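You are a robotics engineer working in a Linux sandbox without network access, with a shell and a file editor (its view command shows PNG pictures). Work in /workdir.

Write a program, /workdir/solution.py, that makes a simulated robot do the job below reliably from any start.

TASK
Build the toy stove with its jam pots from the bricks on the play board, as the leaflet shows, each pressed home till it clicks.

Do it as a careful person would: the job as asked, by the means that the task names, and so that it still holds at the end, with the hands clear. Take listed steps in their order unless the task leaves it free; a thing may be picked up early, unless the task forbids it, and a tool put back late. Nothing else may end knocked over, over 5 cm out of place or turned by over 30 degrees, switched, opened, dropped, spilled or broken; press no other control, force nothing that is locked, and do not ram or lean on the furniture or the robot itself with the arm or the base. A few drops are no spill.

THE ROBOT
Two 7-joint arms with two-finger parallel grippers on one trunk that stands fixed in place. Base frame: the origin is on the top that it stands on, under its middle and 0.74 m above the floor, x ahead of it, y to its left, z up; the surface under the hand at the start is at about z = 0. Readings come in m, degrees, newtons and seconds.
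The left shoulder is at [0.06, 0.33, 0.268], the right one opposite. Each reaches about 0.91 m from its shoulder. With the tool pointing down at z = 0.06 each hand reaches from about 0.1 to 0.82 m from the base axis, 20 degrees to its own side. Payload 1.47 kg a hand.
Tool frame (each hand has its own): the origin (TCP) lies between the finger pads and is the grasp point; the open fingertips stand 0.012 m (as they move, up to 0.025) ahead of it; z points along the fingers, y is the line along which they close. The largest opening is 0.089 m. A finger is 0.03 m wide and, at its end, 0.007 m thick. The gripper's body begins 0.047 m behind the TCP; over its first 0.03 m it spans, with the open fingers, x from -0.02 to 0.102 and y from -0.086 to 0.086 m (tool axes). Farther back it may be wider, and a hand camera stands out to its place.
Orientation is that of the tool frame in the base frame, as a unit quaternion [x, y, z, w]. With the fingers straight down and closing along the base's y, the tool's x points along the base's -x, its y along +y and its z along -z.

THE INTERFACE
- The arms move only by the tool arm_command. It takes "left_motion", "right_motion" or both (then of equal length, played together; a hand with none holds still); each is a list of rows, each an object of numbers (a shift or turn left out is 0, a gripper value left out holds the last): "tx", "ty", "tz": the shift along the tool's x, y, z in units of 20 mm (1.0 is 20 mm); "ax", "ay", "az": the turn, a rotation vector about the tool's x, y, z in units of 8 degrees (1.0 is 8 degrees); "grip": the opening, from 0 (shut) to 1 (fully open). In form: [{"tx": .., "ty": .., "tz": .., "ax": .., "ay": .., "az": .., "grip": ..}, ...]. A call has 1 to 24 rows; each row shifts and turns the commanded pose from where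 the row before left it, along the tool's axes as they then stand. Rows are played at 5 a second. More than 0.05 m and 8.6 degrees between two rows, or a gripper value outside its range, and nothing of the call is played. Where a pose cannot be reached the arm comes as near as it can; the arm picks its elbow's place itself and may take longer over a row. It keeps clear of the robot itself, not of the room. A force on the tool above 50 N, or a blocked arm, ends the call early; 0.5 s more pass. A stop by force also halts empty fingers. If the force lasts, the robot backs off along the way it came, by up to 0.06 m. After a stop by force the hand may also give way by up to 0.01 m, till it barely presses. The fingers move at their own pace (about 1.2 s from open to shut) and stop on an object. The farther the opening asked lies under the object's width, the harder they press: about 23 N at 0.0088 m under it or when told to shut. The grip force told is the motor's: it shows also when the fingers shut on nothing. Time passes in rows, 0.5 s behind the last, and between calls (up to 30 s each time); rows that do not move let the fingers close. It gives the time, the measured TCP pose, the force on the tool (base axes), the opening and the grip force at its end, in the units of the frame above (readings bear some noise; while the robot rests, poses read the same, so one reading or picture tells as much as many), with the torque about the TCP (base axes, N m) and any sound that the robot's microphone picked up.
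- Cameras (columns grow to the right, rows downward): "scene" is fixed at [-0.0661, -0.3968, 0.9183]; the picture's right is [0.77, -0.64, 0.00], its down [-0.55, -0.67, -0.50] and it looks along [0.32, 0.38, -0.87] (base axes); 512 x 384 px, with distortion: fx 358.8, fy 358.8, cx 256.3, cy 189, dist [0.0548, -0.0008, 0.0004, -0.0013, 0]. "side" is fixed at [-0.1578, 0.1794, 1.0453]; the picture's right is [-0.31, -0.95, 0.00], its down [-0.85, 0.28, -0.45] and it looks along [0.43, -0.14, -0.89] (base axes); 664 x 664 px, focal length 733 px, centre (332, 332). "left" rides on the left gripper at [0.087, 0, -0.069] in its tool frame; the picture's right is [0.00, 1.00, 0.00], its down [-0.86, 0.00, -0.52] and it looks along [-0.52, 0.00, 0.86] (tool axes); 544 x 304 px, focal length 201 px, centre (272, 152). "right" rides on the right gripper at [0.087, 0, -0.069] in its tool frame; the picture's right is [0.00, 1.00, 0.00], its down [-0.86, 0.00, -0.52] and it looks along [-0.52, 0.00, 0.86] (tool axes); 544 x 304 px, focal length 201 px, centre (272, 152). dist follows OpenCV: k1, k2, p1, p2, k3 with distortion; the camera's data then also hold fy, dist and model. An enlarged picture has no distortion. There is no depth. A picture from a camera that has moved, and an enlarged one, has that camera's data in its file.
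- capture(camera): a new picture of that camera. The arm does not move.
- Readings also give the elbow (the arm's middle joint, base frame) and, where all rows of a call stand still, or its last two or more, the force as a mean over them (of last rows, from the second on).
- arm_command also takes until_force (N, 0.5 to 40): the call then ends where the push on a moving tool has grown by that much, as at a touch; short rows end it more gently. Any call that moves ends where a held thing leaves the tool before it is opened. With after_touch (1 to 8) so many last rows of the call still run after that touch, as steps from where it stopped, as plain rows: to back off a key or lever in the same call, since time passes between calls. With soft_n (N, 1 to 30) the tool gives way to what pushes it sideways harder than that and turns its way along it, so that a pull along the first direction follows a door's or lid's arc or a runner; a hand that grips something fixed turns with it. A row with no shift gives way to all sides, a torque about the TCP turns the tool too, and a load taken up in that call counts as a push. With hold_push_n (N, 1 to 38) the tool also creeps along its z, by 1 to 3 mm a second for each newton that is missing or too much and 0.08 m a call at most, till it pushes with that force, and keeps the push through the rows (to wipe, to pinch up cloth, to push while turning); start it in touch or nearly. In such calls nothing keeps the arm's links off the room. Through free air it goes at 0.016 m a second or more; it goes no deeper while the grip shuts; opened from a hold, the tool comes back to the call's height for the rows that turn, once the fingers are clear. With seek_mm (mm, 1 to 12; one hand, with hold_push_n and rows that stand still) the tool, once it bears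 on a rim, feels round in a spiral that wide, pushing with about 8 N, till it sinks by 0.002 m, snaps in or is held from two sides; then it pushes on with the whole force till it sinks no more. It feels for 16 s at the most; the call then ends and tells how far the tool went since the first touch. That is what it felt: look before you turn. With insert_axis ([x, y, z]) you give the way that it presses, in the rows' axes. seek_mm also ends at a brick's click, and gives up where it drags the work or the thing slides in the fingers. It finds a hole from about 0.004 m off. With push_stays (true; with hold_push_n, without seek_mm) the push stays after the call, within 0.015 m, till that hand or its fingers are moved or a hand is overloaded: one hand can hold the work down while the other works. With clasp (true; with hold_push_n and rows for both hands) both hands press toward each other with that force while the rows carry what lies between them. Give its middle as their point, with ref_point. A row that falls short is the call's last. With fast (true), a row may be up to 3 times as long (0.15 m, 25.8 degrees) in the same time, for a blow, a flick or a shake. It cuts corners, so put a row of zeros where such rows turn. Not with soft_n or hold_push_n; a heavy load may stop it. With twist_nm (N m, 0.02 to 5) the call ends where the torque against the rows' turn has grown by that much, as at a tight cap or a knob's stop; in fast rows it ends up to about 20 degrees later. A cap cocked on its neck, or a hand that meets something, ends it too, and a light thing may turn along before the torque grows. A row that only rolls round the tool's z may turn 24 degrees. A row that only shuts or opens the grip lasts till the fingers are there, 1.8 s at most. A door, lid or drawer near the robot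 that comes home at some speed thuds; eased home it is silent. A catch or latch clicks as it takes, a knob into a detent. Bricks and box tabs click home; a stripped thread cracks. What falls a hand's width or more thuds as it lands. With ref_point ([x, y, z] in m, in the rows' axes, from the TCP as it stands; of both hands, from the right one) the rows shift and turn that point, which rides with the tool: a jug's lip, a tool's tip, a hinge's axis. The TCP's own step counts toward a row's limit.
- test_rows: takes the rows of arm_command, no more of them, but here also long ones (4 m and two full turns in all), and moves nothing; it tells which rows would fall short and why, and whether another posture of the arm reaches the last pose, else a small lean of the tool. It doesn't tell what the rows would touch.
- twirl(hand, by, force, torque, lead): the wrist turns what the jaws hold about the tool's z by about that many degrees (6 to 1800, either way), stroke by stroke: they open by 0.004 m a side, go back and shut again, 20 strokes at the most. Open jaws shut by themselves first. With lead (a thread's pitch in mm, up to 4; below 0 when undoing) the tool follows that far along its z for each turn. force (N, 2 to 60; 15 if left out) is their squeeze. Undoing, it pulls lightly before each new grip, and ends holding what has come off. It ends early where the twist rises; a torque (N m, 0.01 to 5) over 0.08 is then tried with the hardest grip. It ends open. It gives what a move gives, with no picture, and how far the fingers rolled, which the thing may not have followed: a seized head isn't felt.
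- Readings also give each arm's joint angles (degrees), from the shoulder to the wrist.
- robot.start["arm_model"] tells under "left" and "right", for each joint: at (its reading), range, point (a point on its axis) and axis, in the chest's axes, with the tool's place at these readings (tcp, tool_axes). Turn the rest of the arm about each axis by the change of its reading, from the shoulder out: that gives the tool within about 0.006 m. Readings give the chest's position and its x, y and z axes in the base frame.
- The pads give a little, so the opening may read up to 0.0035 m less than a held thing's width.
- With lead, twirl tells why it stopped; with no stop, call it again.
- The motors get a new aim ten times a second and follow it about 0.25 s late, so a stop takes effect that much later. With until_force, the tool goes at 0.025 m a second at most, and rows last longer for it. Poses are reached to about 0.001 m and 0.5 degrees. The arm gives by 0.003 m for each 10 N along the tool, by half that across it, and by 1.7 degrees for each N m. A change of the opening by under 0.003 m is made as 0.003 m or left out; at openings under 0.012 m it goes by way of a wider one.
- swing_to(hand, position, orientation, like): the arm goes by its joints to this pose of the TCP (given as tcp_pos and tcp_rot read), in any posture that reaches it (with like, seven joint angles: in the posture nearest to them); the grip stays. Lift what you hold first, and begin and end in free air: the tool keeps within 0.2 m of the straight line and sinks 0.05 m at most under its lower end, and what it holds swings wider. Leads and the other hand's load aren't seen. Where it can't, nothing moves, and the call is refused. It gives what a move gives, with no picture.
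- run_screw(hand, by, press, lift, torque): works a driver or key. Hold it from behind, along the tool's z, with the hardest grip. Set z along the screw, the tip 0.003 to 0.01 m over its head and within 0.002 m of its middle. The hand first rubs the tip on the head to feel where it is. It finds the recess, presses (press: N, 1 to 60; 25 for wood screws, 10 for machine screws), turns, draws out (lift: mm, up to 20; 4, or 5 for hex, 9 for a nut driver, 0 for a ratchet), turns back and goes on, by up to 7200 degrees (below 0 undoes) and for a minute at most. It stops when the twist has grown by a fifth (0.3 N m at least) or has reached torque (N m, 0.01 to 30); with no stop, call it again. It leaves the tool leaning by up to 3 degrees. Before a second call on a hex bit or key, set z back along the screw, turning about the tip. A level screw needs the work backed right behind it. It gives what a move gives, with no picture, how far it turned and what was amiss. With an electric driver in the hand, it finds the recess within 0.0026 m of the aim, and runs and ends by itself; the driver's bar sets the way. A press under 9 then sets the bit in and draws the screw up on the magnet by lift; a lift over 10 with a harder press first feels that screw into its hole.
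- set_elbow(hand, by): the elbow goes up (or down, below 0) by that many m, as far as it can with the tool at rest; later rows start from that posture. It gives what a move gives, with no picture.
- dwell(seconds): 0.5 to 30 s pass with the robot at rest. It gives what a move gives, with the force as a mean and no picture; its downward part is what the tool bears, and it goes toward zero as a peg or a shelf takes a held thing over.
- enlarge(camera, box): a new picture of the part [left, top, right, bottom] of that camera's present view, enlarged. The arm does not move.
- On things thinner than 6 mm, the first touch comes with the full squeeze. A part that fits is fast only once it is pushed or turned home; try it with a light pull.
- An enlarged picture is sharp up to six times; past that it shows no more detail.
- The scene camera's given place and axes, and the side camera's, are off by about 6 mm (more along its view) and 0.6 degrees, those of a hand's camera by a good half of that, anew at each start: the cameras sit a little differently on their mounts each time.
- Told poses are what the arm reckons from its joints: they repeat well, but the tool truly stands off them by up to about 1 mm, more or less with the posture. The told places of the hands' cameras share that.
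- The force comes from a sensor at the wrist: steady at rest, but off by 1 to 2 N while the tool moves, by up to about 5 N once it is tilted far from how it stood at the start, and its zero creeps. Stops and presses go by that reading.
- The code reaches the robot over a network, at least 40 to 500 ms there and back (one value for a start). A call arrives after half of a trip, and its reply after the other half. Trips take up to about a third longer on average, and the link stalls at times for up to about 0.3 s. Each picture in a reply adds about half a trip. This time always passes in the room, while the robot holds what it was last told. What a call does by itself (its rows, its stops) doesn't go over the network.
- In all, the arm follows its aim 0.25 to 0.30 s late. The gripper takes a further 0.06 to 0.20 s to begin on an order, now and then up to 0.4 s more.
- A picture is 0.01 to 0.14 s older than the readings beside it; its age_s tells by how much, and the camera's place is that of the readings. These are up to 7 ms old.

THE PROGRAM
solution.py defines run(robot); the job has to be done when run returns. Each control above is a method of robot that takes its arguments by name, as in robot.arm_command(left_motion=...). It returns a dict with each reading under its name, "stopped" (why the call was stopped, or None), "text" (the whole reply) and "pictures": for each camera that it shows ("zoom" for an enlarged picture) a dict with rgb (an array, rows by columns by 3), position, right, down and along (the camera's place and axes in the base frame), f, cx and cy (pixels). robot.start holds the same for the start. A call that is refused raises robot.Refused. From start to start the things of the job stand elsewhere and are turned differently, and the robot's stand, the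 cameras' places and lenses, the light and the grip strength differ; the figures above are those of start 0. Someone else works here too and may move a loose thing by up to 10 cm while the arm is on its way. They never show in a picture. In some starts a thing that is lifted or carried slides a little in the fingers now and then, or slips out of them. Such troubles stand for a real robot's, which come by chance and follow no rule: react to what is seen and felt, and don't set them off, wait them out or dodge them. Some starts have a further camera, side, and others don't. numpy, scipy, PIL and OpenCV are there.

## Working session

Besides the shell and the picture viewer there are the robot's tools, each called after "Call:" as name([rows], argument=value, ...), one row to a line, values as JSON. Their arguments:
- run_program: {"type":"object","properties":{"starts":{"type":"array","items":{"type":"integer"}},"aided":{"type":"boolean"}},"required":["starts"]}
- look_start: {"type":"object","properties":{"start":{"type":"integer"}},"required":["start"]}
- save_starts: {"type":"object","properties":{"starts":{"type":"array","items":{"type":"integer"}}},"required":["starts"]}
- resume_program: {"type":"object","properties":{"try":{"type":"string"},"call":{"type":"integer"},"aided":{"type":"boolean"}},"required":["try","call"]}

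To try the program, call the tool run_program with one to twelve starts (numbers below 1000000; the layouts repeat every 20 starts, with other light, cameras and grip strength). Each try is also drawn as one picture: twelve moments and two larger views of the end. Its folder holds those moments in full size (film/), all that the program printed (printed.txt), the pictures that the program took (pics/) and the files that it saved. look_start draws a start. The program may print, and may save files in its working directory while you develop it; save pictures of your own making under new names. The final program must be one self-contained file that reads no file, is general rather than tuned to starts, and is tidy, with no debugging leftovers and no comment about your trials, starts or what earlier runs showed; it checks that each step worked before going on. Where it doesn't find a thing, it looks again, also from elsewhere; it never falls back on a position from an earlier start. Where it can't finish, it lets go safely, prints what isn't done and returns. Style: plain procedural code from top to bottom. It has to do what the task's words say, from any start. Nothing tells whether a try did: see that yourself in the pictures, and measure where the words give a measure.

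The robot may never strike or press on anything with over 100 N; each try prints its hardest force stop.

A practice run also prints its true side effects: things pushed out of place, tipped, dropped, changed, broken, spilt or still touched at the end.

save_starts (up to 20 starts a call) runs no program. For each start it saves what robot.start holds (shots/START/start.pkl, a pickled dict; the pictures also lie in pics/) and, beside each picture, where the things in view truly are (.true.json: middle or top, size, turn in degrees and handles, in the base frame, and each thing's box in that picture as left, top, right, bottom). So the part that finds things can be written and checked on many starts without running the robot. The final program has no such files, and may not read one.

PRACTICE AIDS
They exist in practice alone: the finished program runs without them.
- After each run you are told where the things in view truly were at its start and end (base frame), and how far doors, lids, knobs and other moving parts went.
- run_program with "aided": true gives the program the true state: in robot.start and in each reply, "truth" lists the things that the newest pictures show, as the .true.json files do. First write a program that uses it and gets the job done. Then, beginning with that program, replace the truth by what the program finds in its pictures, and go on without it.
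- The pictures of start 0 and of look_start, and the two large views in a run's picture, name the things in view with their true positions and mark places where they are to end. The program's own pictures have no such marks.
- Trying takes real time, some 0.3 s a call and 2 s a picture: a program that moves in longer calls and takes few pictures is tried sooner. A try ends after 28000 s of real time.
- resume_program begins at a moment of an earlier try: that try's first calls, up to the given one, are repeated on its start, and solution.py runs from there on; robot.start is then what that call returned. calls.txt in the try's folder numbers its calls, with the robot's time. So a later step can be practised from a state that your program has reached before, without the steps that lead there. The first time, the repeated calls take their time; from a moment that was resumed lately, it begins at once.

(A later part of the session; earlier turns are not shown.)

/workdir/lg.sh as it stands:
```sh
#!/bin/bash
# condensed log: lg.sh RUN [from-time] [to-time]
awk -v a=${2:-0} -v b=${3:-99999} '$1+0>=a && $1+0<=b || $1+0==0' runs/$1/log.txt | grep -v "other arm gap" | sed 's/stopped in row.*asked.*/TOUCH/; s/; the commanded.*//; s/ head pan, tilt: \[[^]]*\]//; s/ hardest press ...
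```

View /workdir/v/a.png

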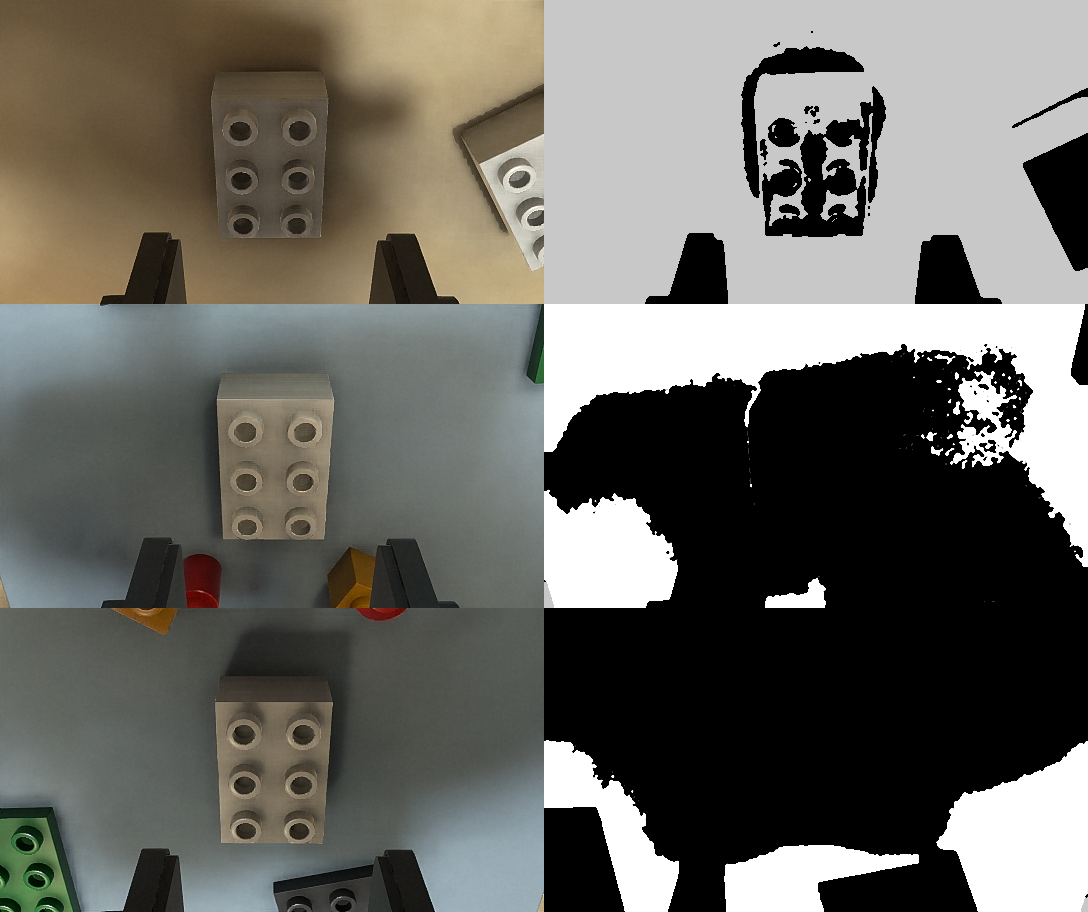

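Call:
run_program(starts=[33,32,35,26,36,28,51,40])

```text
start 33: the program ran to its end; ended at 1772 s after 762 calls; force stops 0; side effects: none; picture: runs/031_start33/film.png
truly, at the start (base frame, m): green base plate middle [0.278, 0.259, 0.011], turned -88.0 degrees; black two-by-three brick middle [0.13, 0.429, 0.012], turned 87.0 degrees; white two-by-three brick middle [0.313, 0.67, 0.012], turned -101.0 degrees; white two-by-three brick middle [0.131, 0.639, 0.012], turned -157.0 degrees; orange two-by-three brick middle [0.481, 0.19, 0.018], turned 62.0 degrees; white two-by-three brick middle [0.155, 0.556, 0.012], turned -126.0 degrees; white two-by-three brick middle [0.521, 0.445, 0.015], turned -72.0 degrees; dark grey three-by-three building plate middle [0.427, 0.274, 0.011], turned -77.0 degrees; dark grey three-by-three building plate middle [0.305, 0.062, 0.011], turned 142.0 degrees; white one-by-six brick middle [0.185, 0.064, 0.016], turned 126.0 degrees; purple round brick middle [0.137, 0.161, 0.012], turned 110.0 degrees; blue round brick middle [0.225, 0.482, 0.018], turned -117.0 degrees; red round plate middle [0.159, -0.053, 0.005], turned 144.0 degrees; blue round brick middle [0.398, 0.659, 0.012], turned -92.0 degrees; yellow one-by-two brick middle [0.36, 0.404, 0.018], turned -28.0 degrees; black round plate middle [0.234, -0.152, 0.005], turned -113.0 degrees
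truly, at the end (base frame, m): green base plate middle [0.275, 0.26, 0.011], turned -88.0 degrees; black two-by-three brick middle [0.267, 0.26, 0.024], turned 2.0 degrees; white two-by-three brick middle [0.268, 0.228, 0.024], turned -178.0 degrees; white two-by-three brick middle [0.266, 0.292, 0.024], turned -178.0 degrees; orange two-by-three brick middle [0.267, 0.26, 0.043], turned 2.0 degrees; white two-by-three brick middle [0.266, 0.292, 0.043], turned 2.0 degrees; white two-by-three brick middle [0.268, 0.228, 0.043], turned 2.0 degrees; dark grey three-by-three building plate middle [0.268, 0.236, 0.056], turned 92.0 degrees; dark grey three-by-three building plate middle [0.266, 0.284, 0.056], turned -88.0 degrees; white one-by-six brick middle [0.283, 0.26, 0.069], turned 92.0 degrees; purple round brick middle [0.258, 0.291, 0.069], turned -179.0 degrees; blue round brick middle [0.26, 0.228, 0.088], turned -178.0 degrees; red round plate middle [0.258, 0.291, 0.082], turned 91.0 degrees; blue round brick middle [0.26, 0.227, 0.069], turned -178.0 degrees; yellow one-by-two brick middle [0.283, 0.26, 0.088], turned -88.0 degrees; black round plate middle [0.26, 0.228, 0.101], turned 2.0 degrees

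start 32: the program ran to its end; ended at 944 s after 596 calls; force stops 0; side effects: none; picture: runs/031_start32/film.png
truly, at the start (base frame, m): green base plate middle [0.278, 0.059, 0.011], turned -88.0 degrees; black two-by-three brick middle [0.505, 0.18, 0.017], turned -91.0 degrees; white two-by-three brick middle [0.223, 0.173, 0.018], turned 123.0 degrees; white two-by-three brick middle [0.421, 0.376, 0.018], turned 114.0 degrees; orange two-by-three brick middle [0.353, -0.344, 0.012], turned 166.0 degrees; white two-by-three brick middle [0.487, 0.31, 0.018], turned 87.0 degrees; white two-by-three brick middle [0.599, 0.332, 0.012], turned -119.0 degrees; dark grey three-by-three building plate middle [0.371, 0.122, 0.011], turned -164.0 degrees; dark grey three-by-three building plate middle [0.335, -0.072, 0.011], turned -153.0 degrees; white one-by-six brick middle [0.198, -0.266, 0.017], turned 3.0 degrees; purple round brick middle [0.143, -0.113, 0.012], turned -61.0 degrees; blue round brick middle [0.493, 0.014, 0.018], turned -58.0 degrees; red round plate middle [0.21, -0.108, 0.011], turned -75.0 degrees; blue round brick middle [0.273, 0.49, 0.012], turned 86.0 degrees; yellow one-by-two brick middle [0.205, 0.476, 0.012], turned 22.0 degrees; black round plate middle [0.078, -0.14, 0.005], turned 8.0 degrees
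truly, at the end (base frame, m): green base plate middle [0.275, 0.059, 0.011], turned -87.0 degrees; black two-by-three brick middle [0.267, 0.058, 0.024], turned -177.0 degrees; white two-by-three brick middle [0.265, 0.09, 0.043], turned -177.0 degrees; white two-by-three brick middle [0.265, 0.09, 0.024], turned 3.0 degrees; orange two-by-three brick middle [0.267, 0.058, 0.043], turned 3.0 degrees; white two-by-three brick middle [0.268, 0.026, 0.024], turned 3.0 degrees; white two-by-three brick middle [0.268, 0.026, 0.043], turned 3.0 degrees; dark grey three-by-three building plate middle [0.266, 0.082, 0.056], turned 93.0 degrees; dark grey three-by-three building plate middle [0.268, 0.034, 0.056], turned 3.0 degrees; white one-by-six brick middle [0.283, 0.059, 0.069], turned -87.0 degrees; purple round brick middle [0.257, 0.09, 0.069], turned 92.0 degrees; blue round brick middle [0.26, 0.026, 0.088], turned -87.0 degrees; red round plate middle [0.257, 0.09, 0.082], turned -177.0 degrees; blue round brick middle [0.26, 0.026, 0.069], turned -87.0 degrees; yellow one-by-two brick middle [0.283, 0.059, 0.088], turned -88.0 degrees; black round plate middle [0.26, 0.026, 0.101], turned -87.0 degrees

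start 35: the program ran to its end; ended at 1438 s after 771 calls; force stops 0; side effects: none; picture: runs/031_start35/film.png
truly, at the start (base frame, m): green base plate middle [0.278, 0.159, 0.011], turned -88.0 degrees; white two-by-three brick middle [0.509, 0.165, 0.016], turned 73.0 degrees; white two-by-three brick middle [0.321, 0.478, 0.018], turned -116.0 degrees; orange two-by-three brick middle [0.322, 0.264, 0.018], turned 90.0 degrees; white two-by-three brick middle [0.465, 0.24, 0.018], turned 160.0 degrees; white two-by-three brick middle [0.413, 0.408, 0.018], turned -36.0 degrees; dark grey three-by-three building plate middle [0.461, -0.069, 0.011], turned -1.0 degrees; dark grey three-by-three building plate middle [0.272, -0.051, 0.011], turned -48.0 degrees; white one-by-six brick middle [0.13, 0.107, 0.012], turned 63.0 degrees; purple round brick middle [0.09, 0.018, 0.012], turned 93.0 degrees; blue round brick middle [0.391, 0.154, 0.018], turned 169.0 degrees; red round plate middle [0.222, -0.124, 0.011], turned 69.0 degrees; blue round brick middle [0.373, 0.312, 0.018], turned 144.0 degrees; yellow one-by-two brick middle [0.589, 0.483, 0.012], turned -52.0 degrees; black round plate middle [0.286, 0.055, 0.011], turned -119.0 degrees; red round brick middle [0.151, 0.234, 0.012], turned 90.0 degrees
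truly, at the end (base frame, m): green base plate middle [0.276, 0.162, 0.011], turned -89.0 degrees; black two-by-three brick middle [0.268, 0.162, 0.024], turned -179.0 degrees; white two-by-three brick middle [0.268, 0.13, 0.043], turned -179.0 degrees; white two-by-three brick middle [0.267, 0.194, 0.043], turned -179.0 degrees; orange two-by-three brick middle [0.268, 0.162, 0.043], turned 1.0 degrees; white two-by-three brick middle [0.268, 0.13, 0.024], turned 1.0 degrees; white two-by-three brick middle [0.267, 0.194, 0.024], turned -179.0 degrees; dark grey three-by-three building plate middle [0.268, 0.138, 0.056], turned 1.0 degrees; dark grey three-by-three building plate middle [0.267, 0.186, 0.056], turned -179.0 degrees; white one-by-six brick middle [0.284, 0.162, 0.069], turned -89.0 degrees; purple round brick middle [0.259, 0.194, 0.069], turned 1.0 degrees; blue round brick middle [0.261, 0.13, 0.088], turned 1.0 degrees; red round plate middle [0.259, 0.194, 0.082], turned -89.0 degrees; blue round brick middle [0.26, 0.13, 0.069], turned -179.0 degrees; yellow one-by-two brick middle [0.284, 0.162, 0.088], turned 91.0 degrees; black round plate middle [0.261, 0.13, 0.101], turned 1.0 degrees

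start 26: the program ran to its end; ended at 995 s after 606 calls; force stops 0; side effects: none; picture: runs/031_start26/film.png
truly, at the start (base frame, m): green base plate middle [0.278, 0.159, 0.011], turned -88.0 degrees; black two-by-three brick middle [0.076, 0.467, 0.012], turned -101.0 degrees; white two-by-three brick middle [0.376, 0.278, 0.018], turned 146.0 degrees; white two-by-three brick middle [0.215, 0.311, 0.018], turned -7.0 degrees; orange two-by-three brick middle [0.472, -0.001, 0.018], turned -11.0 degrees; white two-by-three brick middle [0.414, 0.392, 0.018], turned -22.0 degrees; white two-by-three brick middle [0.636, 0.48, 0.012], turned -148.0 degrees; dark grey three-by-three building plate middle [0.473, 0.113, 0.011], turned 23.0 degrees; dark grey three-by-three building plate middle [0.229, -0.04, 0.011], turned 111.0 degrees; white one-by-six brick middle [0.096, -0.086, 0.012], turned 166.0 degrees; purple round brick middle [0.265, -0.241, 0.012], turned 158.0 degrees; blue round brick middle [0.469, 0.275, 0.018], turned -152.0 degrees; red round plate middle [0.176, 0.074, 0.005], turned -1.0 degrees; blue round brick middle [0.292, 0.552, 0.012], turned -88.0 degrees; yellow one-by-two brick middle [0.097, 0.528, 0.012], turned -34.0 degrees; black round plate middle [0.3, -0.023, 0.011], turned 100.0 degrees
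truly, at the end (base frame, m): green base plate middle [0.276, 0.156, 0.011], turned -87.0 degrees; black two-by-three brick middle [0.268, 0.156, 0.024], turned -177.0 degrees; white two-by-three brick middle [0.267, 0.188, 0.024], turned 3.0 degrees; white two-by-three brick middle [0.27, 0.124, 0.043], turned 3.0 degrees; orange two-by-three brick middle [0.268, 0.156, 0.043], turned 3.0 degrees; white two-by-three brick middle [0.27, 0.124, 0.024], turned -177.0 degrees; white two-by-three brick middle [0.267, 0.188, 0.043], turned -177.0 degrees; dark grey three-by-three building plate middle [0.267, 0.18, 0.056], turned 3.0 degrees; dark grey three-by-three building plate middle [0.27, 0.132, 0.056], turned -177.0 degrees; white one-by-six brick middle [0.284, 0.157, 0.069], turned -87.0 degrees; purple round brick middle [0.259, 0.187, 0.069], turned -87.0 degrees; blue round brick middle [0.262, 0.123, 0.069], turned -87.0 degrees; red round plate middle [0.259, 0.187, 0.082], turned 3.0 degrees; blue round brick middle [0.262, 0.124, 0.088], turned -177.0 degrees; yellow one-by-two brick middle [0.285, 0.157, 0.088], turned 93.0 degrees; black round plate middle [0.262, 0.124, 0.101], turned 3.0 degrees

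start 36: the program ran to its end; ended at 1141 s after 659 calls; force stops 0; side effects: none; picture: runs/031_start36/film.png
truly, at the start (base frame, m): green base plate middle [0.278, 0.059, 0.011], turned -88.0 degrees; black two-by-three brick middle [0.146, 0.128, 0.012], turned -21.0 degrees; white two-by-three brick middle [0.442, 0.418, 0.015], turned 40.0 degrees; white two-by-three brick middle [0.245, 0.47, 0.012], turned 45.0 degrees; orange two-by-three brick middle [0.492, 0.185, 0.018], turned -123.0 degrees; white two-by-three brick middle [0.445, 0.081, 0.018], turned 177.0 degrees; white two-by-three brick middle [0.304, 0.296, 0.018], turned -58.0 degrees; dark grey three-by-three building plate middle [0.402, -0.062, 0.011], turned 75.0 degrees; dark grey three-by-three building plate middle [0.145, -0.032, 0.005], turned 119.0 degrees; white one-by-six brick middle [0.163, -0.094, 0.015], turned 179.0 degrees; purple round brick middle [0.246, -0.184, 0.018], turned 100.0 degrees; blue round brick middle [0.229, 0.231, 0.018], turned -177.0 degrees; red round plate middle [0.068, -0.22, 0.005], turned -108.0 degrees; blue round brick middle [0.626, 0.301, 0.012], turned -163.0 degrees; yellow one-by-two brick middle [0.369, 0.256, 0.018], turned -19.0 degrees; black round plate middle [0.333, -0.264, 0.011], turned -165.0 degrees
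truly, at the end (base frame, m): green base plate middle [0.271, 0.057, 0.011], turned -90.0 degrees; black two-by-three brick middle [0.263, 0.058, 0.024], turned 0.0 degrees; white two-by-three brick middle [0.263, 0.09, 0.024], turned 0.0 degrees; white two-by-three brick middle [0.263, 0.026, 0.043], turned 0.0 degrees; orange two-by-three brick middle [0.263, 0.058, 0.043], turned 0.0 degrees; white two-by-three brick middle [0.263, 0.09, 0.043], turned 180.0 degrees; white two-by-three brick middle [0.263, 0.026, 0.024], turned 180.0 degrees; dark grey three-by-three building plate middle [0.263, 0.082, 0.056], turned 180.0 degrees; dark grey three-by-three building plate middle [0.263, 0.034, 0.056], turned 180.0 degrees; white one-by-six brick middle [0.279, 0.057, 0.069], turned -90.0 degrees; purple round brick middle [0.255, 0.09, 0.069], turned 0.0 degrees; blue round brick middle [0.255, 0.026, 0.069], turned 180.0 degrees; red round plate middle [0.255, 0.09, 0.082], turned 90.0 degrees; blue round brick middle [0.255, 0.025, 0.088], turned 90.0 degrees; yellow one-by-two brick middle [0.279, 0.057, 0.088], turned -90.0 degrees; black round plate middle [0.255, 0.025, 0.101], turned -90.0 degrees

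start 28: the program ran to its end; ended at 1000 s after 687 calls; force stops 0; side effects: none; picture: runs/031_start28/film.png
truly, at the start (base frame, m): green base plate middle [0.278, 0.009, 0.011], turned -88.0 degrees; black two-by-three brick middle [0.252, 0.157, 0.018], turned -146.0 degrees; white two-by-three brick middle [0.427, -0.11, 0.018], turned -130.0 degrees; white two-by-three brick middle [0.326, 0.468, 0.012], turned 101.0 degrees; orange two-by-three brick middle [0.434, 0.143, 0.018], turned 36.0 degrees; white two-by-three brick middle [0.328, 0.37, 0.015], turned -118.0 degrees; white two-by-three brick middle [0.448, 0.214, 0.018], turned 177.0 degrees; dark grey three-by-three building plate middle [0.438, -0.21, 0.011], turned 51.0 degrees; dark grey three-by-three building plate middle [0.293, -0.204, 0.011], turned -31.0 degrees; white one-by-six brick middle [0.208, -0.114, 0.018], turned -149.0 degrees; purple round brick middle [0.248, -0.394, 0.012], turned 120.0 degrees; blue round brick middle [0.019, 0.231, 0.012], turned 137.0 degrees; red round plate middle [0.337, -0.378, 0.005], turned 94.0 degrees; blue round brick middle [0.123, 0.174, 0.012], turned -149.0 degrees; yellow one-by-two brick middle [0.518, 0.112, 0.008], turned 63.0 degrees; black round plate middle [0.103, -0.208, 0.005], turned 16.0 degrees
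truly, at the end (base frame, m): green base plate middle [0.275, 0.012, 0.011], turned -88.0 degrees; black two-by-three brick middle [0.267, 0.011, 0.024], turned -178.0 degrees; white two-by-three brick middle [0.266, 0.043, 0.024], turned -178.0 degrees; white two-by-three brick middle [0.268, -0.021, 0.043], turned 2.0 degrees; orange two-by-three brick middle [0.267, 0.011, 0.043], turned 2.0 degrees; white two-by-three brick middle [0.268, -0.021, 0.024], turned -178.0 degrees; white two-by-three brick middle [0.266, 0.043, 0.043], turned 2.0 degrees; dark grey three-by-three building plate middle [0.268, -0.013, 0.056], turned -178.0 degrees; dark grey three-by-three building plate middle [0.267, 0.035, 0.056], turned 92.0 degrees; white one-by-six brick middle [0.283, 0.012, 0.069], turned -88.0 degrees; purple round brick middle [0.258, 0.043, 0.069], turned 92.0 degrees; blue round brick middle [0.26, -0.021, 0.088], turned -178.0 degrees; red round plate middle [0.258, 0.043, 0.082], turned -178.0 degrees; blue round brick middle [0.26, -0.021, 0.069], turned 92.0 degrees; yellow one-by-two brick middle [0.283, 0.012, 0.088], turned -88.0 degrees; black round plate middle [0.26, -0.021, 0.101], turned -88.0 degrees

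start 51: the program ran to its end; ended at 699 s after 488 calls; force stops 0; side effects: none; picture: runs/031_start51/film.png
truly, at the start (base frame, m): green base plate middle [0.228, 0.209, 0.011], turned -88.0 degrees; black two-by-three brick middle [0.224, 0.615, 0.012], turned -169.0 degrees; white two-by-three brick middle [0.463, 0.49, 0.015], turned 101.0 degrees; white two-by-three brick middle [0.239, 0.35, 0.018], turned -101.0 degrees; orange two-by-three brick middle [0.399, 0.252, 0.018], turned 75.0 degrees; white two-by-three brick middle [0.393, 0.143, 0.018], turned -121.0 degrees; white two-by-three brick middle [0.458, 0.412, 0.016], turned 176.0 degrees; dark grey three-by-three building plate middle [0.407, -0.064, 0.011], turned -145.0 degrees; dark grey three-by-three building plate middle [0.079, 0.131, 0.005], turned -87.0 degrees; white one-by-six brick middle [0.253, 0.063, 0.018], turned 75.0 degrees; purple round brick middle [0.111, -0.087, 0.012], turned -111.0 degrees; blue round brick middle [0.312, 0.479, 0.018], turned -39.0 degrees; red round plate middle [0.192, -0.122, 0.011], turned -23.0 degrees; blue round brick middle [0.34, 0.558, 0.015], turned 7.0 degrees; yellow one-by-two brick middle [0.17, 0.406, 0.018], turned -167.0 degrees; black round plate middle [0.158, -0.011, 0.011], turned 169.0 degrees
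truly, at the end (base frame, m): green base plate middle [0.228, 0.209, 0.011], turned -88.0 degrees; black two-by-three brick middle [0.22, 0.209, 0.024], turned -178.0 degrees; white two-by-three brick middle [0.334, 0.188, 0.018], turned 60.0 degrees; white two-by-three brick middle [0.239, 0.35, 0.018], turned -101.0 degrees; orange two-by-three brick middle [0.399, 0.252, 0.018], turned 75.0 degrees; white two-by-three brick middle [0.393, 0.143, 0.018], turned -121.0 degrees; white two-by-three brick middle [0.458, 0.412, 0.016], turned 176.0 degrees; dark grey three-by-three building plate middle [0.407, -0.064, 0.011], turned -145.0 degrees; dark grey three-by-three building plate middle [0.079, 0.131, 0.005], turned -87.0 degrees; white one-by-six brick middle [0.253, 0.063, 0.018], turned 75.0 degrees; purple round brick middle [0.111, -0.087, 0.012], turned -111.0 degrees; blue round brick middle [0.312, 0.479, 0.018], turned -39.0 degrees; red round plate middle [0.192, -0.122, 0.011], turned -23.0 degrees; blue round brick middle [0.34, 0.558, 0.015], turned 7.0 degrees; black round plate middle [0.158, -0.011, 0.011], turned 169.0 degrees; red round brick middle [0.211, 0.401, 0.018], turned -97.0 degrees
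Not built in: white 2x3 brick
Not built in: white 2x3 brick
Not built in: orange 2x3 brick
Not built in: white 2x3 brick
Not built in: white 2x3 brick
Not built in: grey 3x3 plate
Not built in: grey 3x3 plate
Not built in: white 1x6 brick
Not built in: purple round brick
Not built in: blue round brick
Not built in: red round plate
Not built in: blue round brick
Not built in: yellow 1x2 brick
Not built in: black round plate
Not built in: red small round brick

start 40: the program ran to its end; ended at 856 s after 620 calls; force stops 0; side effects: none; picture: runs/031_start40/film.png
truly, at the start (base frame, m): green base plate middle [0.301, 0.061, 0.011], turned -90.0 degrees; black two-by-three brick middle [0.248, 0.491, 0.012], turned -169.0 degrees; white two-by-three brick middle [0.448, 0.021, 0.018], turned -14.0 degrees; white two-by-three brick middle [0.456, 0.338, 0.018], turned 153.0 degrees; orange two-by-three brick middle [0.486, -0.22, 0.018], turned -1.0 degrees; white two-by-three brick middle [0.121, 0.428, 0.012], turned 123.0 degrees; white two-by-three brick middle [0.388, 0.416, 0.015], turned 74.0 degrees; dark grey three-by-three building plate middle [0.414, -0.243, 0.011], turned 6.0 degrees; dark grey three-by-three building plate middle [0.298, -0.052, 0.011], turned 81.0 degrees; white one-by-six brick middle [0.245, -0.19, 0.018], turned 101.0 degrees; purple round brick middle [0.163, -0.033, 0.012], turned 157.0 degrees; blue round brick middle [0.506, 0.162, 0.018], turned 96.0 degrees; red round plate middle [0.096, -0.217, 0.005], turned -117.0 degrees; blue round brick middle [0.087, 0.177, 0.012], turned -69.0 degrees; yellow one-by-two brick middle [0.398, 0.218, 0.018], turned 22.0 degrees; black round plate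 middle [0.35, -0.26, 0.011], turned -179.0 degrees
truly, at the end (base frame, m): green base plate middle [0.3, 0.059, 0.011], turned -91.0 degrees; black two-by-three brick middle [0.292, 0.059, 0.024], turned -1.0 degrees; white two-by-three brick middle [0.292, 0.091, 0.043], turned -1.0 degrees; white two-by-three brick middle [0.291, 0.027, 0.024], turned -1.0 degrees; orange two-by-three brick middle [0.292, 0.059, 0.043], turned -1.0 degrees; white two-by-three brick middle [0.291, 0.027, 0.043], turned 179.0 degrees; white two-by-three brick middle [0.292, 0.091, 0.024], turned -1.0 degrees; dark grey three-by-three building plate middle [0.291, 0.035, 0.056], turned 179.0 degrees; dark grey three-by-three building plate middle [0.292, 0.084, 0.056], turned 89.0 degrees; white one-by-six brick middle [0.308, 0.059, 0.069], turned 89.0 degrees; purple round brick middle [0.284, 0.092, 0.069], turned -1.0 degrees; blue round brick middle [0.283, 0.028, 0.069], turned 179.0 degrees; red round plate middle [0.284, 0.092, 0.082], turned -91.0 degrees; blue round brick middle [0.283, 0.028, 0.088], turned 179.0 degrees; yellow one-by-two brick middle [0.308, 0.059, 0.088], turned -92.0 degrees; black round plate middle [0.283, 0.028, 0.101], turned 89.0 degrees
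```

```bash
cd /workdir; python3 rep.py 031_start51 031_start33 031_start35 031_start36 | cut -c1-420
```

```text
== 031_start51
 short short short short short short 290.4 MISSING [] 16
290.4  1 black 2x3 brick: [l R 2.1] [r d 5.2] doubt [r d 4.8] e0.2 click@18 p0.1(q.71)
394.9  2 white 2x3 brick: [l R 2.2] [l R 2.0] touch@446.8 [l R 2.0] touch@470.1 [l R 2.0] [l R 2.0] touch@511.3 [l R 2.0] [l R 2.0] hold(-0,-0,-2|0,-0,-0 q0.80) [l R 2.0] [l R 2.0] [l R 2.0] hold(0,-1,-2|-0,-0,-0 q0.81) touch@612.9 [l R 2.0] hold(1,0,-4|-0,0,-0 q0.78) [l R 2.0] [l R 2.0] [l R 2.0]
== 031_start33
 829.0 MISSING [] 16
829.0  1 black 2x3 brick: [l R 5.3] touch@870.9 [l d 3.3] e0.3 click@18 p-0.1(q.75)
910.1  2 white 2x3 brick: [l R 2.0] [r d 4.8] hold(2,-0,-0|0,-0,0 q0.77) e0.5 click@18 p0.2(q.87)
987.5  3 white 2x3 brick: [l d 2.9] e0.2 click@18 p0.6(q.81)
1030.0  4 orange 2x3 brick: [l d 3.2] e0.3 click@18 p-0.1(q.87)
1069.6  5 white 2x3 brick: [l R 2.2] touch@1097.9 [r d 4.9] e0.1 click@18 p-0.1(q.79)
1142.8  6 white 2x3 brick: [l R 6.9] [l d 2.9] e0.3 click@13 p-0.1(q.73)
1224.2  7 grey 3x3 plate: [r d 6.5] e0.6 SEEK miss1.9 sits [0.1 0.1 2.1] [ 1.1 0.4 -89.9] p2.(q.76) TIPS click@27 p-0.3(q.79)
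1318.9  8 grey 3x3 plate: [l d 5.3] e0.3 click@22 p-0.2(q.81)
1369.1  9 white 1x6 brick: [r d 3.8] e0.6 click@18 p-0.1(q.85)
1410.9 10 purple round bri: [r d 5.7] short short short NOWAY [l d 5.9] e0.8 click@13 p-0.4(q.73)
1460.7 11 blue round bri: [l d 3.6] e0.3 click@13 p-0.3(q.75)
1500.9 12 red round pla: [r d 5.8] e0.5 click@18 p-0.1(q.74)
1543.3 13 blue round bri: [l d 4.0] e0.3 click@13 p-0.4(q.70)
1586.2 14 yellow 1x2 brick: [l d 3.9] e0.8 click@13 p0.5(q.86)
1625.0 15 black round pla: [r R 7.3] [r d 4.0] e0.2 click@22 p-0.4(q.72)
1706.8 16 red small rou: [l d 5.9] e0.5 SEEK click@13 p-0.(q.82)
== 031_start35
 308.9 MISSING [] 17
308.9  1 black 2x3 brick: [l R 5.4] [l d 2.1] hold(0,0,0|1,0,-0 q0.49) e0.2 click@18 p0.1(q.50) p0.3(q.37) p0.2(q.45) p0.1(q.50)
444.8  2 white 2x3 brick: [l d 2.4] e0.8 click@18 p0.1(q.80)
487.6  3 white 2x3 brick: [l d 2.1] e0.1 click@22 p0.2(q.72)
529.8  4 orange 2x3 brick: [l d 2.0] e0.1 click@18 p-0.1(q.70)
568.8  5 white 2x3 brick: [l d 2.5] e0.3 click@13 p-0.(q.77)
604.9  6 white 2x3 brick: [r R 3.9] [r d 2.9] e0.5 click@18 p-0.(q.84)
680.2  7 grey 3x3 plate: [r d 4.7] e0.4 miss-3.7 hold(0,-1,8|1,0,0 q0.77) sits [-1.3 0.2 4. ] [ 0.8 -0.2 -90. ] e0.4 SEEK miss4.1 sits [-1.6 0.3 4.3] [ 0.4 -0.6 -89.9] e0.4 SEEK miss4.4 sits [-1.4 0.1 4.5] [ 0.3 -0.2 -89.8] e0.3 SEEK miss4.1 sits [-3.4 0.3 4.1] [ 0.5 -1.2 -89.9] touch@849.5 doubt [r d 4.7] e0.2 click@26 p-0.3(q.77)
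942.1  8 grey 3x3 plate: [r d 4.9] e0.2 click@26 p-0.(q.78)
982.0  9 white 1x6 brick: [l d 3.7] doubt [l d 5.6] e0.5 click@18 p0.(q.74)
1053.8 10 purple round bri: [l R 5.9] [l d 2.9] hold(0,-1,-1|-0,0,0 q0.45) e0.7 click@13 p-0.4(q.59)
1119.8 11 blue round bri: [l d 2.4] hold(-0,0,0|-1,-0,0 q0.45) e0.7 click@13 p-0.5(q.61)
1155.6 12 red round pla: [r d 5.0] e0.3 click@13 p-0.3(q.66)
1201.0 13 blue round bri: [l d 2.1] e0.5 click@13 p-0.4(q.61)
1246.3 14 yellow 1x2 brick: [l d 4.3] e0.4 click@13 p0.4(q.72)
1292.2 15 black round pla: [r d 3.2] e0.3 SEEK pop+click+pop@13 click@18 click@26 p-0.5(q.73)
1346.9 16 red small rou: [l R 5.1] [l d 2.8] e0.3 SEEK click@13 p0.3(q.71)
== 031_start36
 170.7 MISSING [] 16
170.7  1 black 2x3 brick: [l d 3.4] e0.5 click+pop@13 click@18 p-0.1(q.70)
214.1  2 white 2x3 brick: [l d 2.4] e0.4 click@18 p0.1(q.85)
251.8  3 white 2x3 brick: [l d 2.2] e0.4 click@13 p0.2(q.80)
293.9  4 orange 2x3 brick: [l d 2.2] e0.2 click@18 p-0.1(q.76)
331.6  5 white 2x3 brick: [l d 2.5] e0.1 click@18 p-0.1(q.84)
367.2  6 white 2x3 brick: [l d 2.8] e0.6 click@13 p-0.1(q.80)
408.1  7 grey 3x3 plate: [r d 4.7] doubt [r d 4.5] e0.7 HEARD(click@494.5) p0.1(q.72)
497.8  8 grey 3x3 plate: [r d 5.0] e0.4 pop@13 SEEK miss-0.6 sits [-0. -0. 0.2] [ -0. 0.8 180. ] p-0.1(q.73) TIPS click@22 p-0.(q.73) TIPS p-0.2(q.75) TIPS p-0.2(q.74) FAST TIPS FAST TIPS click@16
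689.8  9 white 1x6 brick: [r d 2.1] e0.3 click@18 p0.(q.81)
727.7 10 purple round bri: [r d 2.7] THUD LOST [r d 2.2] e0.9 click@13 p0.2(q.69)
804.8 11 blue round bri: [l d 4.6] e0.5 click@18 p-0.3(q.66)
848.6 12 red round pla: [r R 9.8] [l d 4.6] e0.7 click@13 p-0.2(q.65)
923.2 13 blue round bri: [l R 4.7] [l d 2.0] e0.6 click@18 p-0.2(q.75)
994.6 14 yellow 1x2 brick: [l d 4.0] e0.4 click@13 p0.4(q.76)
1035.2 15 black round pla: [r d 2.8] e0.1 click@22 p-0.4(q.66)
1082.5 16 red small rou: [l d 3.2] e0.4 SEEK click@13 p0.(q.75)
```

```bash
cd /workdir && python3 rep.py 031_start32 031_start26 031_start28 031_start40 | cut -c1-300
```

```text
== 031_start32
 173.3 MISSING [] 16
173.3  1 black 2x3 brick: [r R 5.4] [r d 2.3] e0.6 click@18 p-0.(q.67)
237.2  2 white 2x3 brick: [l d 2.6] e0.3 click@13 p-0.(q.88)
275.4  3 white 2x3 brick: [l d 2.2] e0.3 click@18 p0.3(q.86)
311.9  4 orange 2x3 brick: [r R 4.1] [r d 2.2] e0.7 click@18 p-0.3(q.76)
378.1  5 white 2x3 brick: [l d 3.5] e0.4 click@13 p-0.1(q.87)
418.7  6 white 2x3 brick: [l d 5.2] e0.4 click@18 p-0.1(q.80)
463.1  7 grey 3x3 plate: [l d 4.3] e0.4 click@26 p0.(q.84)
506.1  8 grey 3x3 plate: [r d 4.7] e0.4 click@26 p0.1(q.78)
551.2  9 white 1x6 brick: [r R 5.0] [l d 2.3] e0.3 click@18 p-0.1(q.83)
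611.6 10 purple round bri: [r d 3.2] e0.1 click@13 p0.2(q.76)
653.0 11 blue round bri: [l d 2.6] e0.3 click@13 p0.1(q.77)
698.3 12 red round pla: [r d 4.7] hold(-0,-1,-0|-0,-0,-3 q0.80) e0.3 click@13 p-0.2(q.67)
741.3 13 blue round bri: [r d 2.5] e0.3 click@13 p-0.3(q.69)
778.1 14 yellow 1x2 brick: [l d 4.4] e0.3 click@13 p0.2(q.80)
818.5 15 black round pla: [r R 5.7] [r d 2.8] e0.6 click@26 p-0.4(q.67)
894.8 16 red small rou: [l d 3.3] e0.4 click@13 p0.1(q.82)
== 031_start26
 187.6 MISSING [] 16
187.6  1 black 2x3 brick: [l R 4.3] hold(-0,1,-2|0,-1,-0 q0.81) [l d 2.0] e0.7 click@18 p0.1(q.77)
252.2  2 white 2x3 brick: [l d 2.4] e0.5 click@18 p0.1(q.91)
292.8  3 white 2x3 brick: [l d 2.2] doubt [l d 2.2] e0.1 click@18 p0.2(q.86)
372.3  4 orange 2x3 brick: [r d 2.8] e0.6 click@18 p-0.(q.84)
411.9  5 white 2x3 brick: [l d 5.2] e0.4 click@13 p0.2(q.85)
453.4  6 white 2x3 brick: [l R 4.1] [l d 2.1] e0.4 click@18 p-0.(q.87)
512.2  7 grey 3x3 plate: [l d 4.6] e0.5 click@26 p0.1(q.86)
552.1  8 grey 3x3 plate: [r d 4.9] e0.7 click@26 p0.(q.84)
597.9  9 white 1x6 brick: [r d 4.0] e0.6 click@18 p0.(q.90)
638.4 10 purple round bri: [r d 9.5] hold(0,1,-2|0,-0,2 q0.82) e0.4 click@13 p-0.1(q.77)
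679.4 11 blue round bri: [l d 2.6] e0.1 click@13 p-0.5(q.74)
722.7 12 red round pla: [l d 4.9] e0.2 click@13 p-0.3(q.76)
756.0 13 blue round bri: [l d 1.9] e0.4 click@13 p-0.3(q.79)
795.6 14 yellow 1x2 brick: [l d 5.2] e0.6 click@13 p0.2(q.84)
846.2 15 black round pla: [r d 3.0] hold(0,-1,5|-1,-1,1 q0.89) e0.4 SEEK pop+click@13 miss1.9 sits [-0.2 -0.1 2.4] [-2.8 -1.3 -1.1] p2.3(q.74) TIPS click@16 p-0.5(q.74)
930.2 16 red small rou: [l d 3.4] e0.6 SEEK click@13 p0.1(q.83)
== 031_start28
 169.4 MISSING [] 16
169.4  1 black 2x3 brick: [l d 2.2] e0.4 click@18 p0.1(q.73)
207.3  2 white 2x3 brick: [r d 2.4] e0.1 click@18 p0.3(q.91)
249.0  3 white 2x3 brick: [l d 2.4] e0.8 click@18 p0.4(q.88)
285.6  4 orange 2x3 brick: [l d 2.0] e0.4 click@22 p0.1(q.81)
320.3  5 white 2x3 brick: [l d 2.4] e0.4 click@13 p0.1(q.86)
360.0  6 white 2x3 brick: [l d 2.2] e0.5 click@22 p0.2(q.81)
399.1  7 grey 3x3 plate: [r d 4.5] e0.5 click@26 p0.1(q.83)
444.9  8 grey 3x3 plate: [r d 4.5] e0.3 miss-0.5 sits [0.4 0.2 0.4] [ -0.1 0.8 -90. ] p0.5(q.82) TIPS click@16 p0.1(q.85)
500.2  9 white 1x6 brick: [r d 2.0] e0.3 click@18 p0.1(q.90)
531.2 10 purple round bri: [r R 4.6] [r d 2.4] e0.5 click@13 p0.(q.76)
592.0 11 blue round bri: [l d 5.6] e0.1 click@13 p-0.3(q.76)
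634.1 12 red round pla: [r d 6.0] e0.6 click@13 p-0.4(q.81)
673.9 13 blue round bri: [l R 5.9] NOWAY [l R 8.4] NOWAY [r R 8.4] short short short NOWAY short short short NOWAY short short short NOWAY short short short NOWAY short short short NOWAY short short short NOWAY short short short NOWAY touch@711.8 [l R 6.4] [l d 1.9] e0.3 click@13 p-0.4(q.73)
780.1 14 yellow 1x2 brick: [r R 35.4] [r R 6.7] [r d 3.9] e0.6 click@13 p0.2(q.89)
879.8 15 black round pla: [r R 7.4] [r d 2.6] e0.3 SEEK pop+click@13 click@22 p-0.4(q.72)
948.4 16 red small rou: [l d 4.1] e0.1 click@18 p-0.(q.81)
== 031_start40
 141.6 MISSING [] 16
141.6  1 black 2x3 brick: [l d 2.3] e0.3 click@22 p0.(q.74)
183.7  2 white 2x3 brick: [l d 2.4] e0.4 click@13 p0.(q.90)
212.7  3 white 2x3 brick: [l d 2.1] e0.3 click@18 p0.3(q.87)
246.1  4 orange 2x3 brick: [r d 2.3] e0.6 click@18 p0.(q.82)
279.9  5 white 2x3 brick: [r d 2.6] e0.1 click@13 p-0.1(q.77)
306.9  6 white 2x3 brick: [l R 5.3] [l d 2.3] e0.4 click@18 p-0.(q.83)
365.5  7 grey 3x3 plate: [r d 4.7] e0.1 click@26 p-0.3(q.83)
403.2  8 grey 3x3 plate: [r d 4.5] e0.9 miss-1.3 sits [ 0.4 0.1 -0.1] [ 0.7 -0. -89.9] p0.2(q.85) TIPS click@16 p0.1(q.85)
458.8  9 white 1x6 brick: [r d 2.8] e0.6 click@22 p0.(q.91)
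490.1 10 purple round bri: [r d 2.4] e0.0 click@13 p-0.(q.75)
525.9 11 blue round bri: [l d 3.3] e0.4 click@13 p-0.4(q.72)
562.3 12 red round pla: [r R 8.6] NOWAY [r R 11.2] [l d 4.6] doubt [l d 4.4] e0.7 click@13 p-0.2(q.72)
649.4 13 blue round bri: [l R 4.3] [l d 2.0] e0.3 click@13 p-0.4(q.70)
705.1 14 yellow 1x2 brick: [l d 4.0] e0.6 click@13 p0.1(q.84)
736.2 15 black round pla: [r d 2.8] e0.7 SEEK pop+click@13 click@22 p-0.5(q.72)
783.8 16 red small rou: [l R 4.4] [l d 3.2] e0.5 click@13 p0.1(q.75)
```

```bash
cd /workdir && W=330 ./lg.sh 031_start28 673 745 | grep -v "picture" | cut -c1-330 | awk '!/test_rows/ || (++n<=4)' | head -70
```

```text
 673.9 > r 3 [248.5 46.1 151.6] yaw -28.2 lean 10.0 F [0.3, 0.5, -0.4] w 39.3 0
 673.9 plate [273.5 10.9 6.2] [ -0.3 0.1 -88.6] q 0.80 outline 0.000
 673.9 proud [-0. 0. -0.4] [-0.3 0. -0. ] q 0.81
 673.9 STEP 13 ('blue', 'round brick', 5, 1, 0.064, 0)
 673.9 plan left RELAY blue cost 5.97 tool [ 12.4 223.5 30. ] [-180. 24. -133.4] H [ 3. 0. 31.5] [180. -24. 180.]
 681.4 > r 22 [ 306. -311.7 250.7] yaw -180.0 lean 0.2 F [0.5, 0.6, 0.0] w 39.3 0
 681.4 elbow [-0.12 -0.277 0.499] off 0.068 room 0.508
 682.6 lifted [-0.121 -0.328 0.505] off 0.016 [ 0. -48. 3. 151. 2. 76. 2.]
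 682.6 no way to [ -4.4 205.7 84.8] [-180. 24. -133.4]
 682.6 plan left RELAY blue cost 8.43 tool [ 9.5 227.9 30.2] [-180. 35. -163.4] H [ 9. -0. 30.6] [-160.7 -29.8 144.8]
 682.6 no way to [-23.5 218.1 79.3] [-180. 35. -163.4]
 682.6 plan right RELAY blue cost 8.48 tool [ 28.2 222.3 27.8] [180. -55. 136.6] H [-15.7 0. 26. ] [125. 0. 90.]
 691.9 > r 24 [ 71.9 181.1 96.7] yaw -43.3 lean 55.2 F [1.3, -0.9, 2.0] w 39.3 0
 693.0 > r 2 [ 64. 188.9 61.7] yaw -43.4 lean 55.1 F [1.6, -0.2, 2.2] w 39.3 0
 693.0 elbow [ 0.117 -0.183 0.52 ] off 0.018 room 0.602
 693.0 found blue round brick [ 20.3 229.9 0. ] [ 0. 0. 46.3] raw z -0.6 m 0.87 [-1. -0.78 -0.16 -1.55]
 693.0 again [ 0. -1.3 0. ] [ 0. 0. -0.3]
 694.4 > r 2 [ 52.4 198.8 50.8] yaw -43.7 lean 54.8 F [1.6, -0.5, 2.1] w 39.3 0
 697.1 > r 10 {'until_force': 6} [ 30.3 221. 28.1] yaw -43.5 lean 55.2 F [1.3, -0.2, 2.4] w 39.3 0
 698.6 > r 1 [ 29.4 220.9 28.2] yaw -44.0 lean 55.2 F [1.5, -0.4, 2.3] w 31.7 28
 699.7 > r 2 [ 36.7 214.6 57.7] yaw -44.0 lean 55.1 F [1.5, -0.4, 2.0] w 31.7 28
 700.7 > r 3 [ 42.9 208.9 85.6] yaw -43.7 lean 55.0 F [1.6, -0.4, 2.3] w 31.7 28 right hand out of reach, approached as far as the arm can: row 1 (row 1: the arm would meet the other arm; short by 0.01 m and 0.0
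 700.7 hold [ 0.5 0.7 -0.9] [ 0.8 -0.4 0.9] q 0.87 H [-15.8 -0. 28.1] [125.6 -0.5 89.4]
 700.7 test_rows: right hand would fall short: row 1.. (row 1: the arm would meet the other arm; short by 0.08 m and 0.0 degrees; another posture of the arm reaches the last pose)
 700.7 test_rows: right hand would fall short: row 1.. (row 1: the arm would meet the other arm; short by 0.08 m and 0.0 degrees; another posture of the arm reaches the last pose)
 700.7 test_rows: right hand would fall short: row 1.. (row 1: the arm would meet the other arm; short by 0.11 m and 0.0 degrees; another posture of the arm reaches the last pose)
 700.7 no way to [366.1 -17.6 60.2] [-179.7 -54.4 89.8]
 700.7 hold [-0.1 0.2 -0.2] [-0. -0.2 -0.1] q 0.86 H [-15.9 -0.2 28.3] [125.6 -0.2 89.3]
 700.7 test_rows: right hand would fall short: row 1.. (row 1: the arm would meet the other arm; short by 0.08 m and 0.0 degrees; another posture of the arm reaches the last pose)
 700.7 no way to [391.5 15.9 60.4] [-179.3 -54.4 59.6]
 700.7 hold [-0.2 0. -0.1] [0. 0.4 0. ] q 0.88 H [-15.9 -0.3 28.4] [125.6 -0.5 89.6]
 700.7 no way to [366.3 46.2 60.5] [-179.9 -54.4 90. ]
 700.7 hold [ 0.1 -0. 0. ] [-0. -0.1 0. ] q 0.88 H [-15.9 -0.3 28.4] [125.6 -0.4 89.5]
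 700.7 no way to [418.3 -43.2 60.5] [-179.7 -54.4 29.8]
 700.7 hold [-0. -0. 0.] [-0. 0.1 -0. ] q 0.89 H [-15.9 -0.3 28.3] [125.6 -0.5 89.5]
 700.7 no way to [423.4 47.9 60.4] [-179.8 -54.4 59.9]
 700.7 hold [ 0. 0. -0.] [-0. -0. -0.] q 0.88 H [-16. -0.3 28.4] [125.6 -0.4 89.5]
 700.7 no way to [366.4 -81.8 60.5] [-179.7 -54.4 89.9]
 700.7 no way to [ 306. -312. 250.] [180. 0. 0.1]
 711.8 > r 21 {'until_force': 6} [ 42.3 210.2 28.2] yaw -43.7 lean 55.0 F [1.9, -0.7, 2.8] w 31.7 28 TOUCH
 713.1 > r 1 [ 42.1 209.1 28.3] yaw -43.7 lean 55.0 F [1.4, -0.2, 2.2] w 39.5 0
 714.4 > r 3 [ 77.8 175. 62.8] yaw -43.7 lean 55.0 F [1.4, -0.1, 2.2] w 39.5 0
 714.4 found blue round brick [ 32.7 218.4 0. ] [ 0. 0. 46.7] raw z -0.8 m 0.88 [-1.01 -0.76 -0.16 -1.57]
 714.4 plan left RELAY blue cost 6.47 tool [ 40.1 211.4 30.2] [180. 35. -43.3] H [ 9. 0. 30.6] [145. -0. -90.]
 721.9 > r 24 [ 300.3 -290.7 245.7] yaw -173.5 lean 2.1 F [0.3, 0.2, 0.2] w 39.5 0
 723.0 > r 2 [ 305.5 -311.8 250.4] yaw -179.5 lean 0.2 F [0.3, 0.3, 0.2] w 39.5 0
 723.0 elbow [-0.121 -0.328 0.504] off 0.016 room 0.457
 726.9 > l 15 [ 64.7 188.5 79.9] yaw 136.6 lean 34.9 F [0.1, -0.3, -0.3] w 39.5 0
 726.9 elbow [-0.031 0.357 0.55 ] off 0.074 room 0.212
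 728.0 lifted [-0.013 0.365 0.554] off 0.054 [ 42. -24. 27. 166. 24. 72. 6.]
 728.0 found blue round brick [ 30.9 219.4 0. ] [ 0. 0. 46.8] raw z -0.2 m 0.82 [-0.75 -0.58 -0.17 -1.48]
 728.0 again [-0.5 2. 0. ] [0. 0. 0.1]
 729.5 > l 2 [ 55.5 197.3 62.8] yaw 136.6 lean 34.9 F [0.4, -0.1, -0.3] w 39.5 0
 732.1 > l 10 {'until_force': 6} [ 38.4 212. 30.4] yaw 137.0 lean 35.0 F [0.3, -0.7, -0.6] w 39.5 0
 733.4 > l 1 [ 38.5 212. 30.5] yaw 137.0 lean 35.1 F [0.4, -0.5, 0.2] w 31.7 27
 734.5 > l 2 [ 42.6 207.8 59.9] yaw 137.1 lean 35.0 F [0.4, -0.1, -0.1] w 31.7 28
 735.8 > l 3 [ 52.8 197.9 130.2] yaw 137.0 lean 35.1 F [0.5, -0.4, -0.8] w 31.7 28
 735.8 hold [-0.6 -0.6 -0.2] [-0.8 0.5 -0. ] q 0.80 H [ 9.5 0.3 30.7] [144.2 -0.2 -89.5]
 741.3 > l 20 [370.6 132.7 61.6] yaw -120.0 lean 35.6 F [-0.2, -0.1, -0.4] w 31.7 28
 741.3 elbow [0.148 0.308 0.552] off 0.001 room 0.261
 741.3 hold [0.8 0.5 0.5] [0.6 0.4 0.5] q 0.77 H [ 8.8 -0.5 30.6] [144.8 -0.8 -89.7]
 743.6 > l 7 {'until_force': 6} [372.8 132.3 36.5] yaw -120.2 lean 35.1 F [0.1, -1.0, 0.6] w 31.7 29
```

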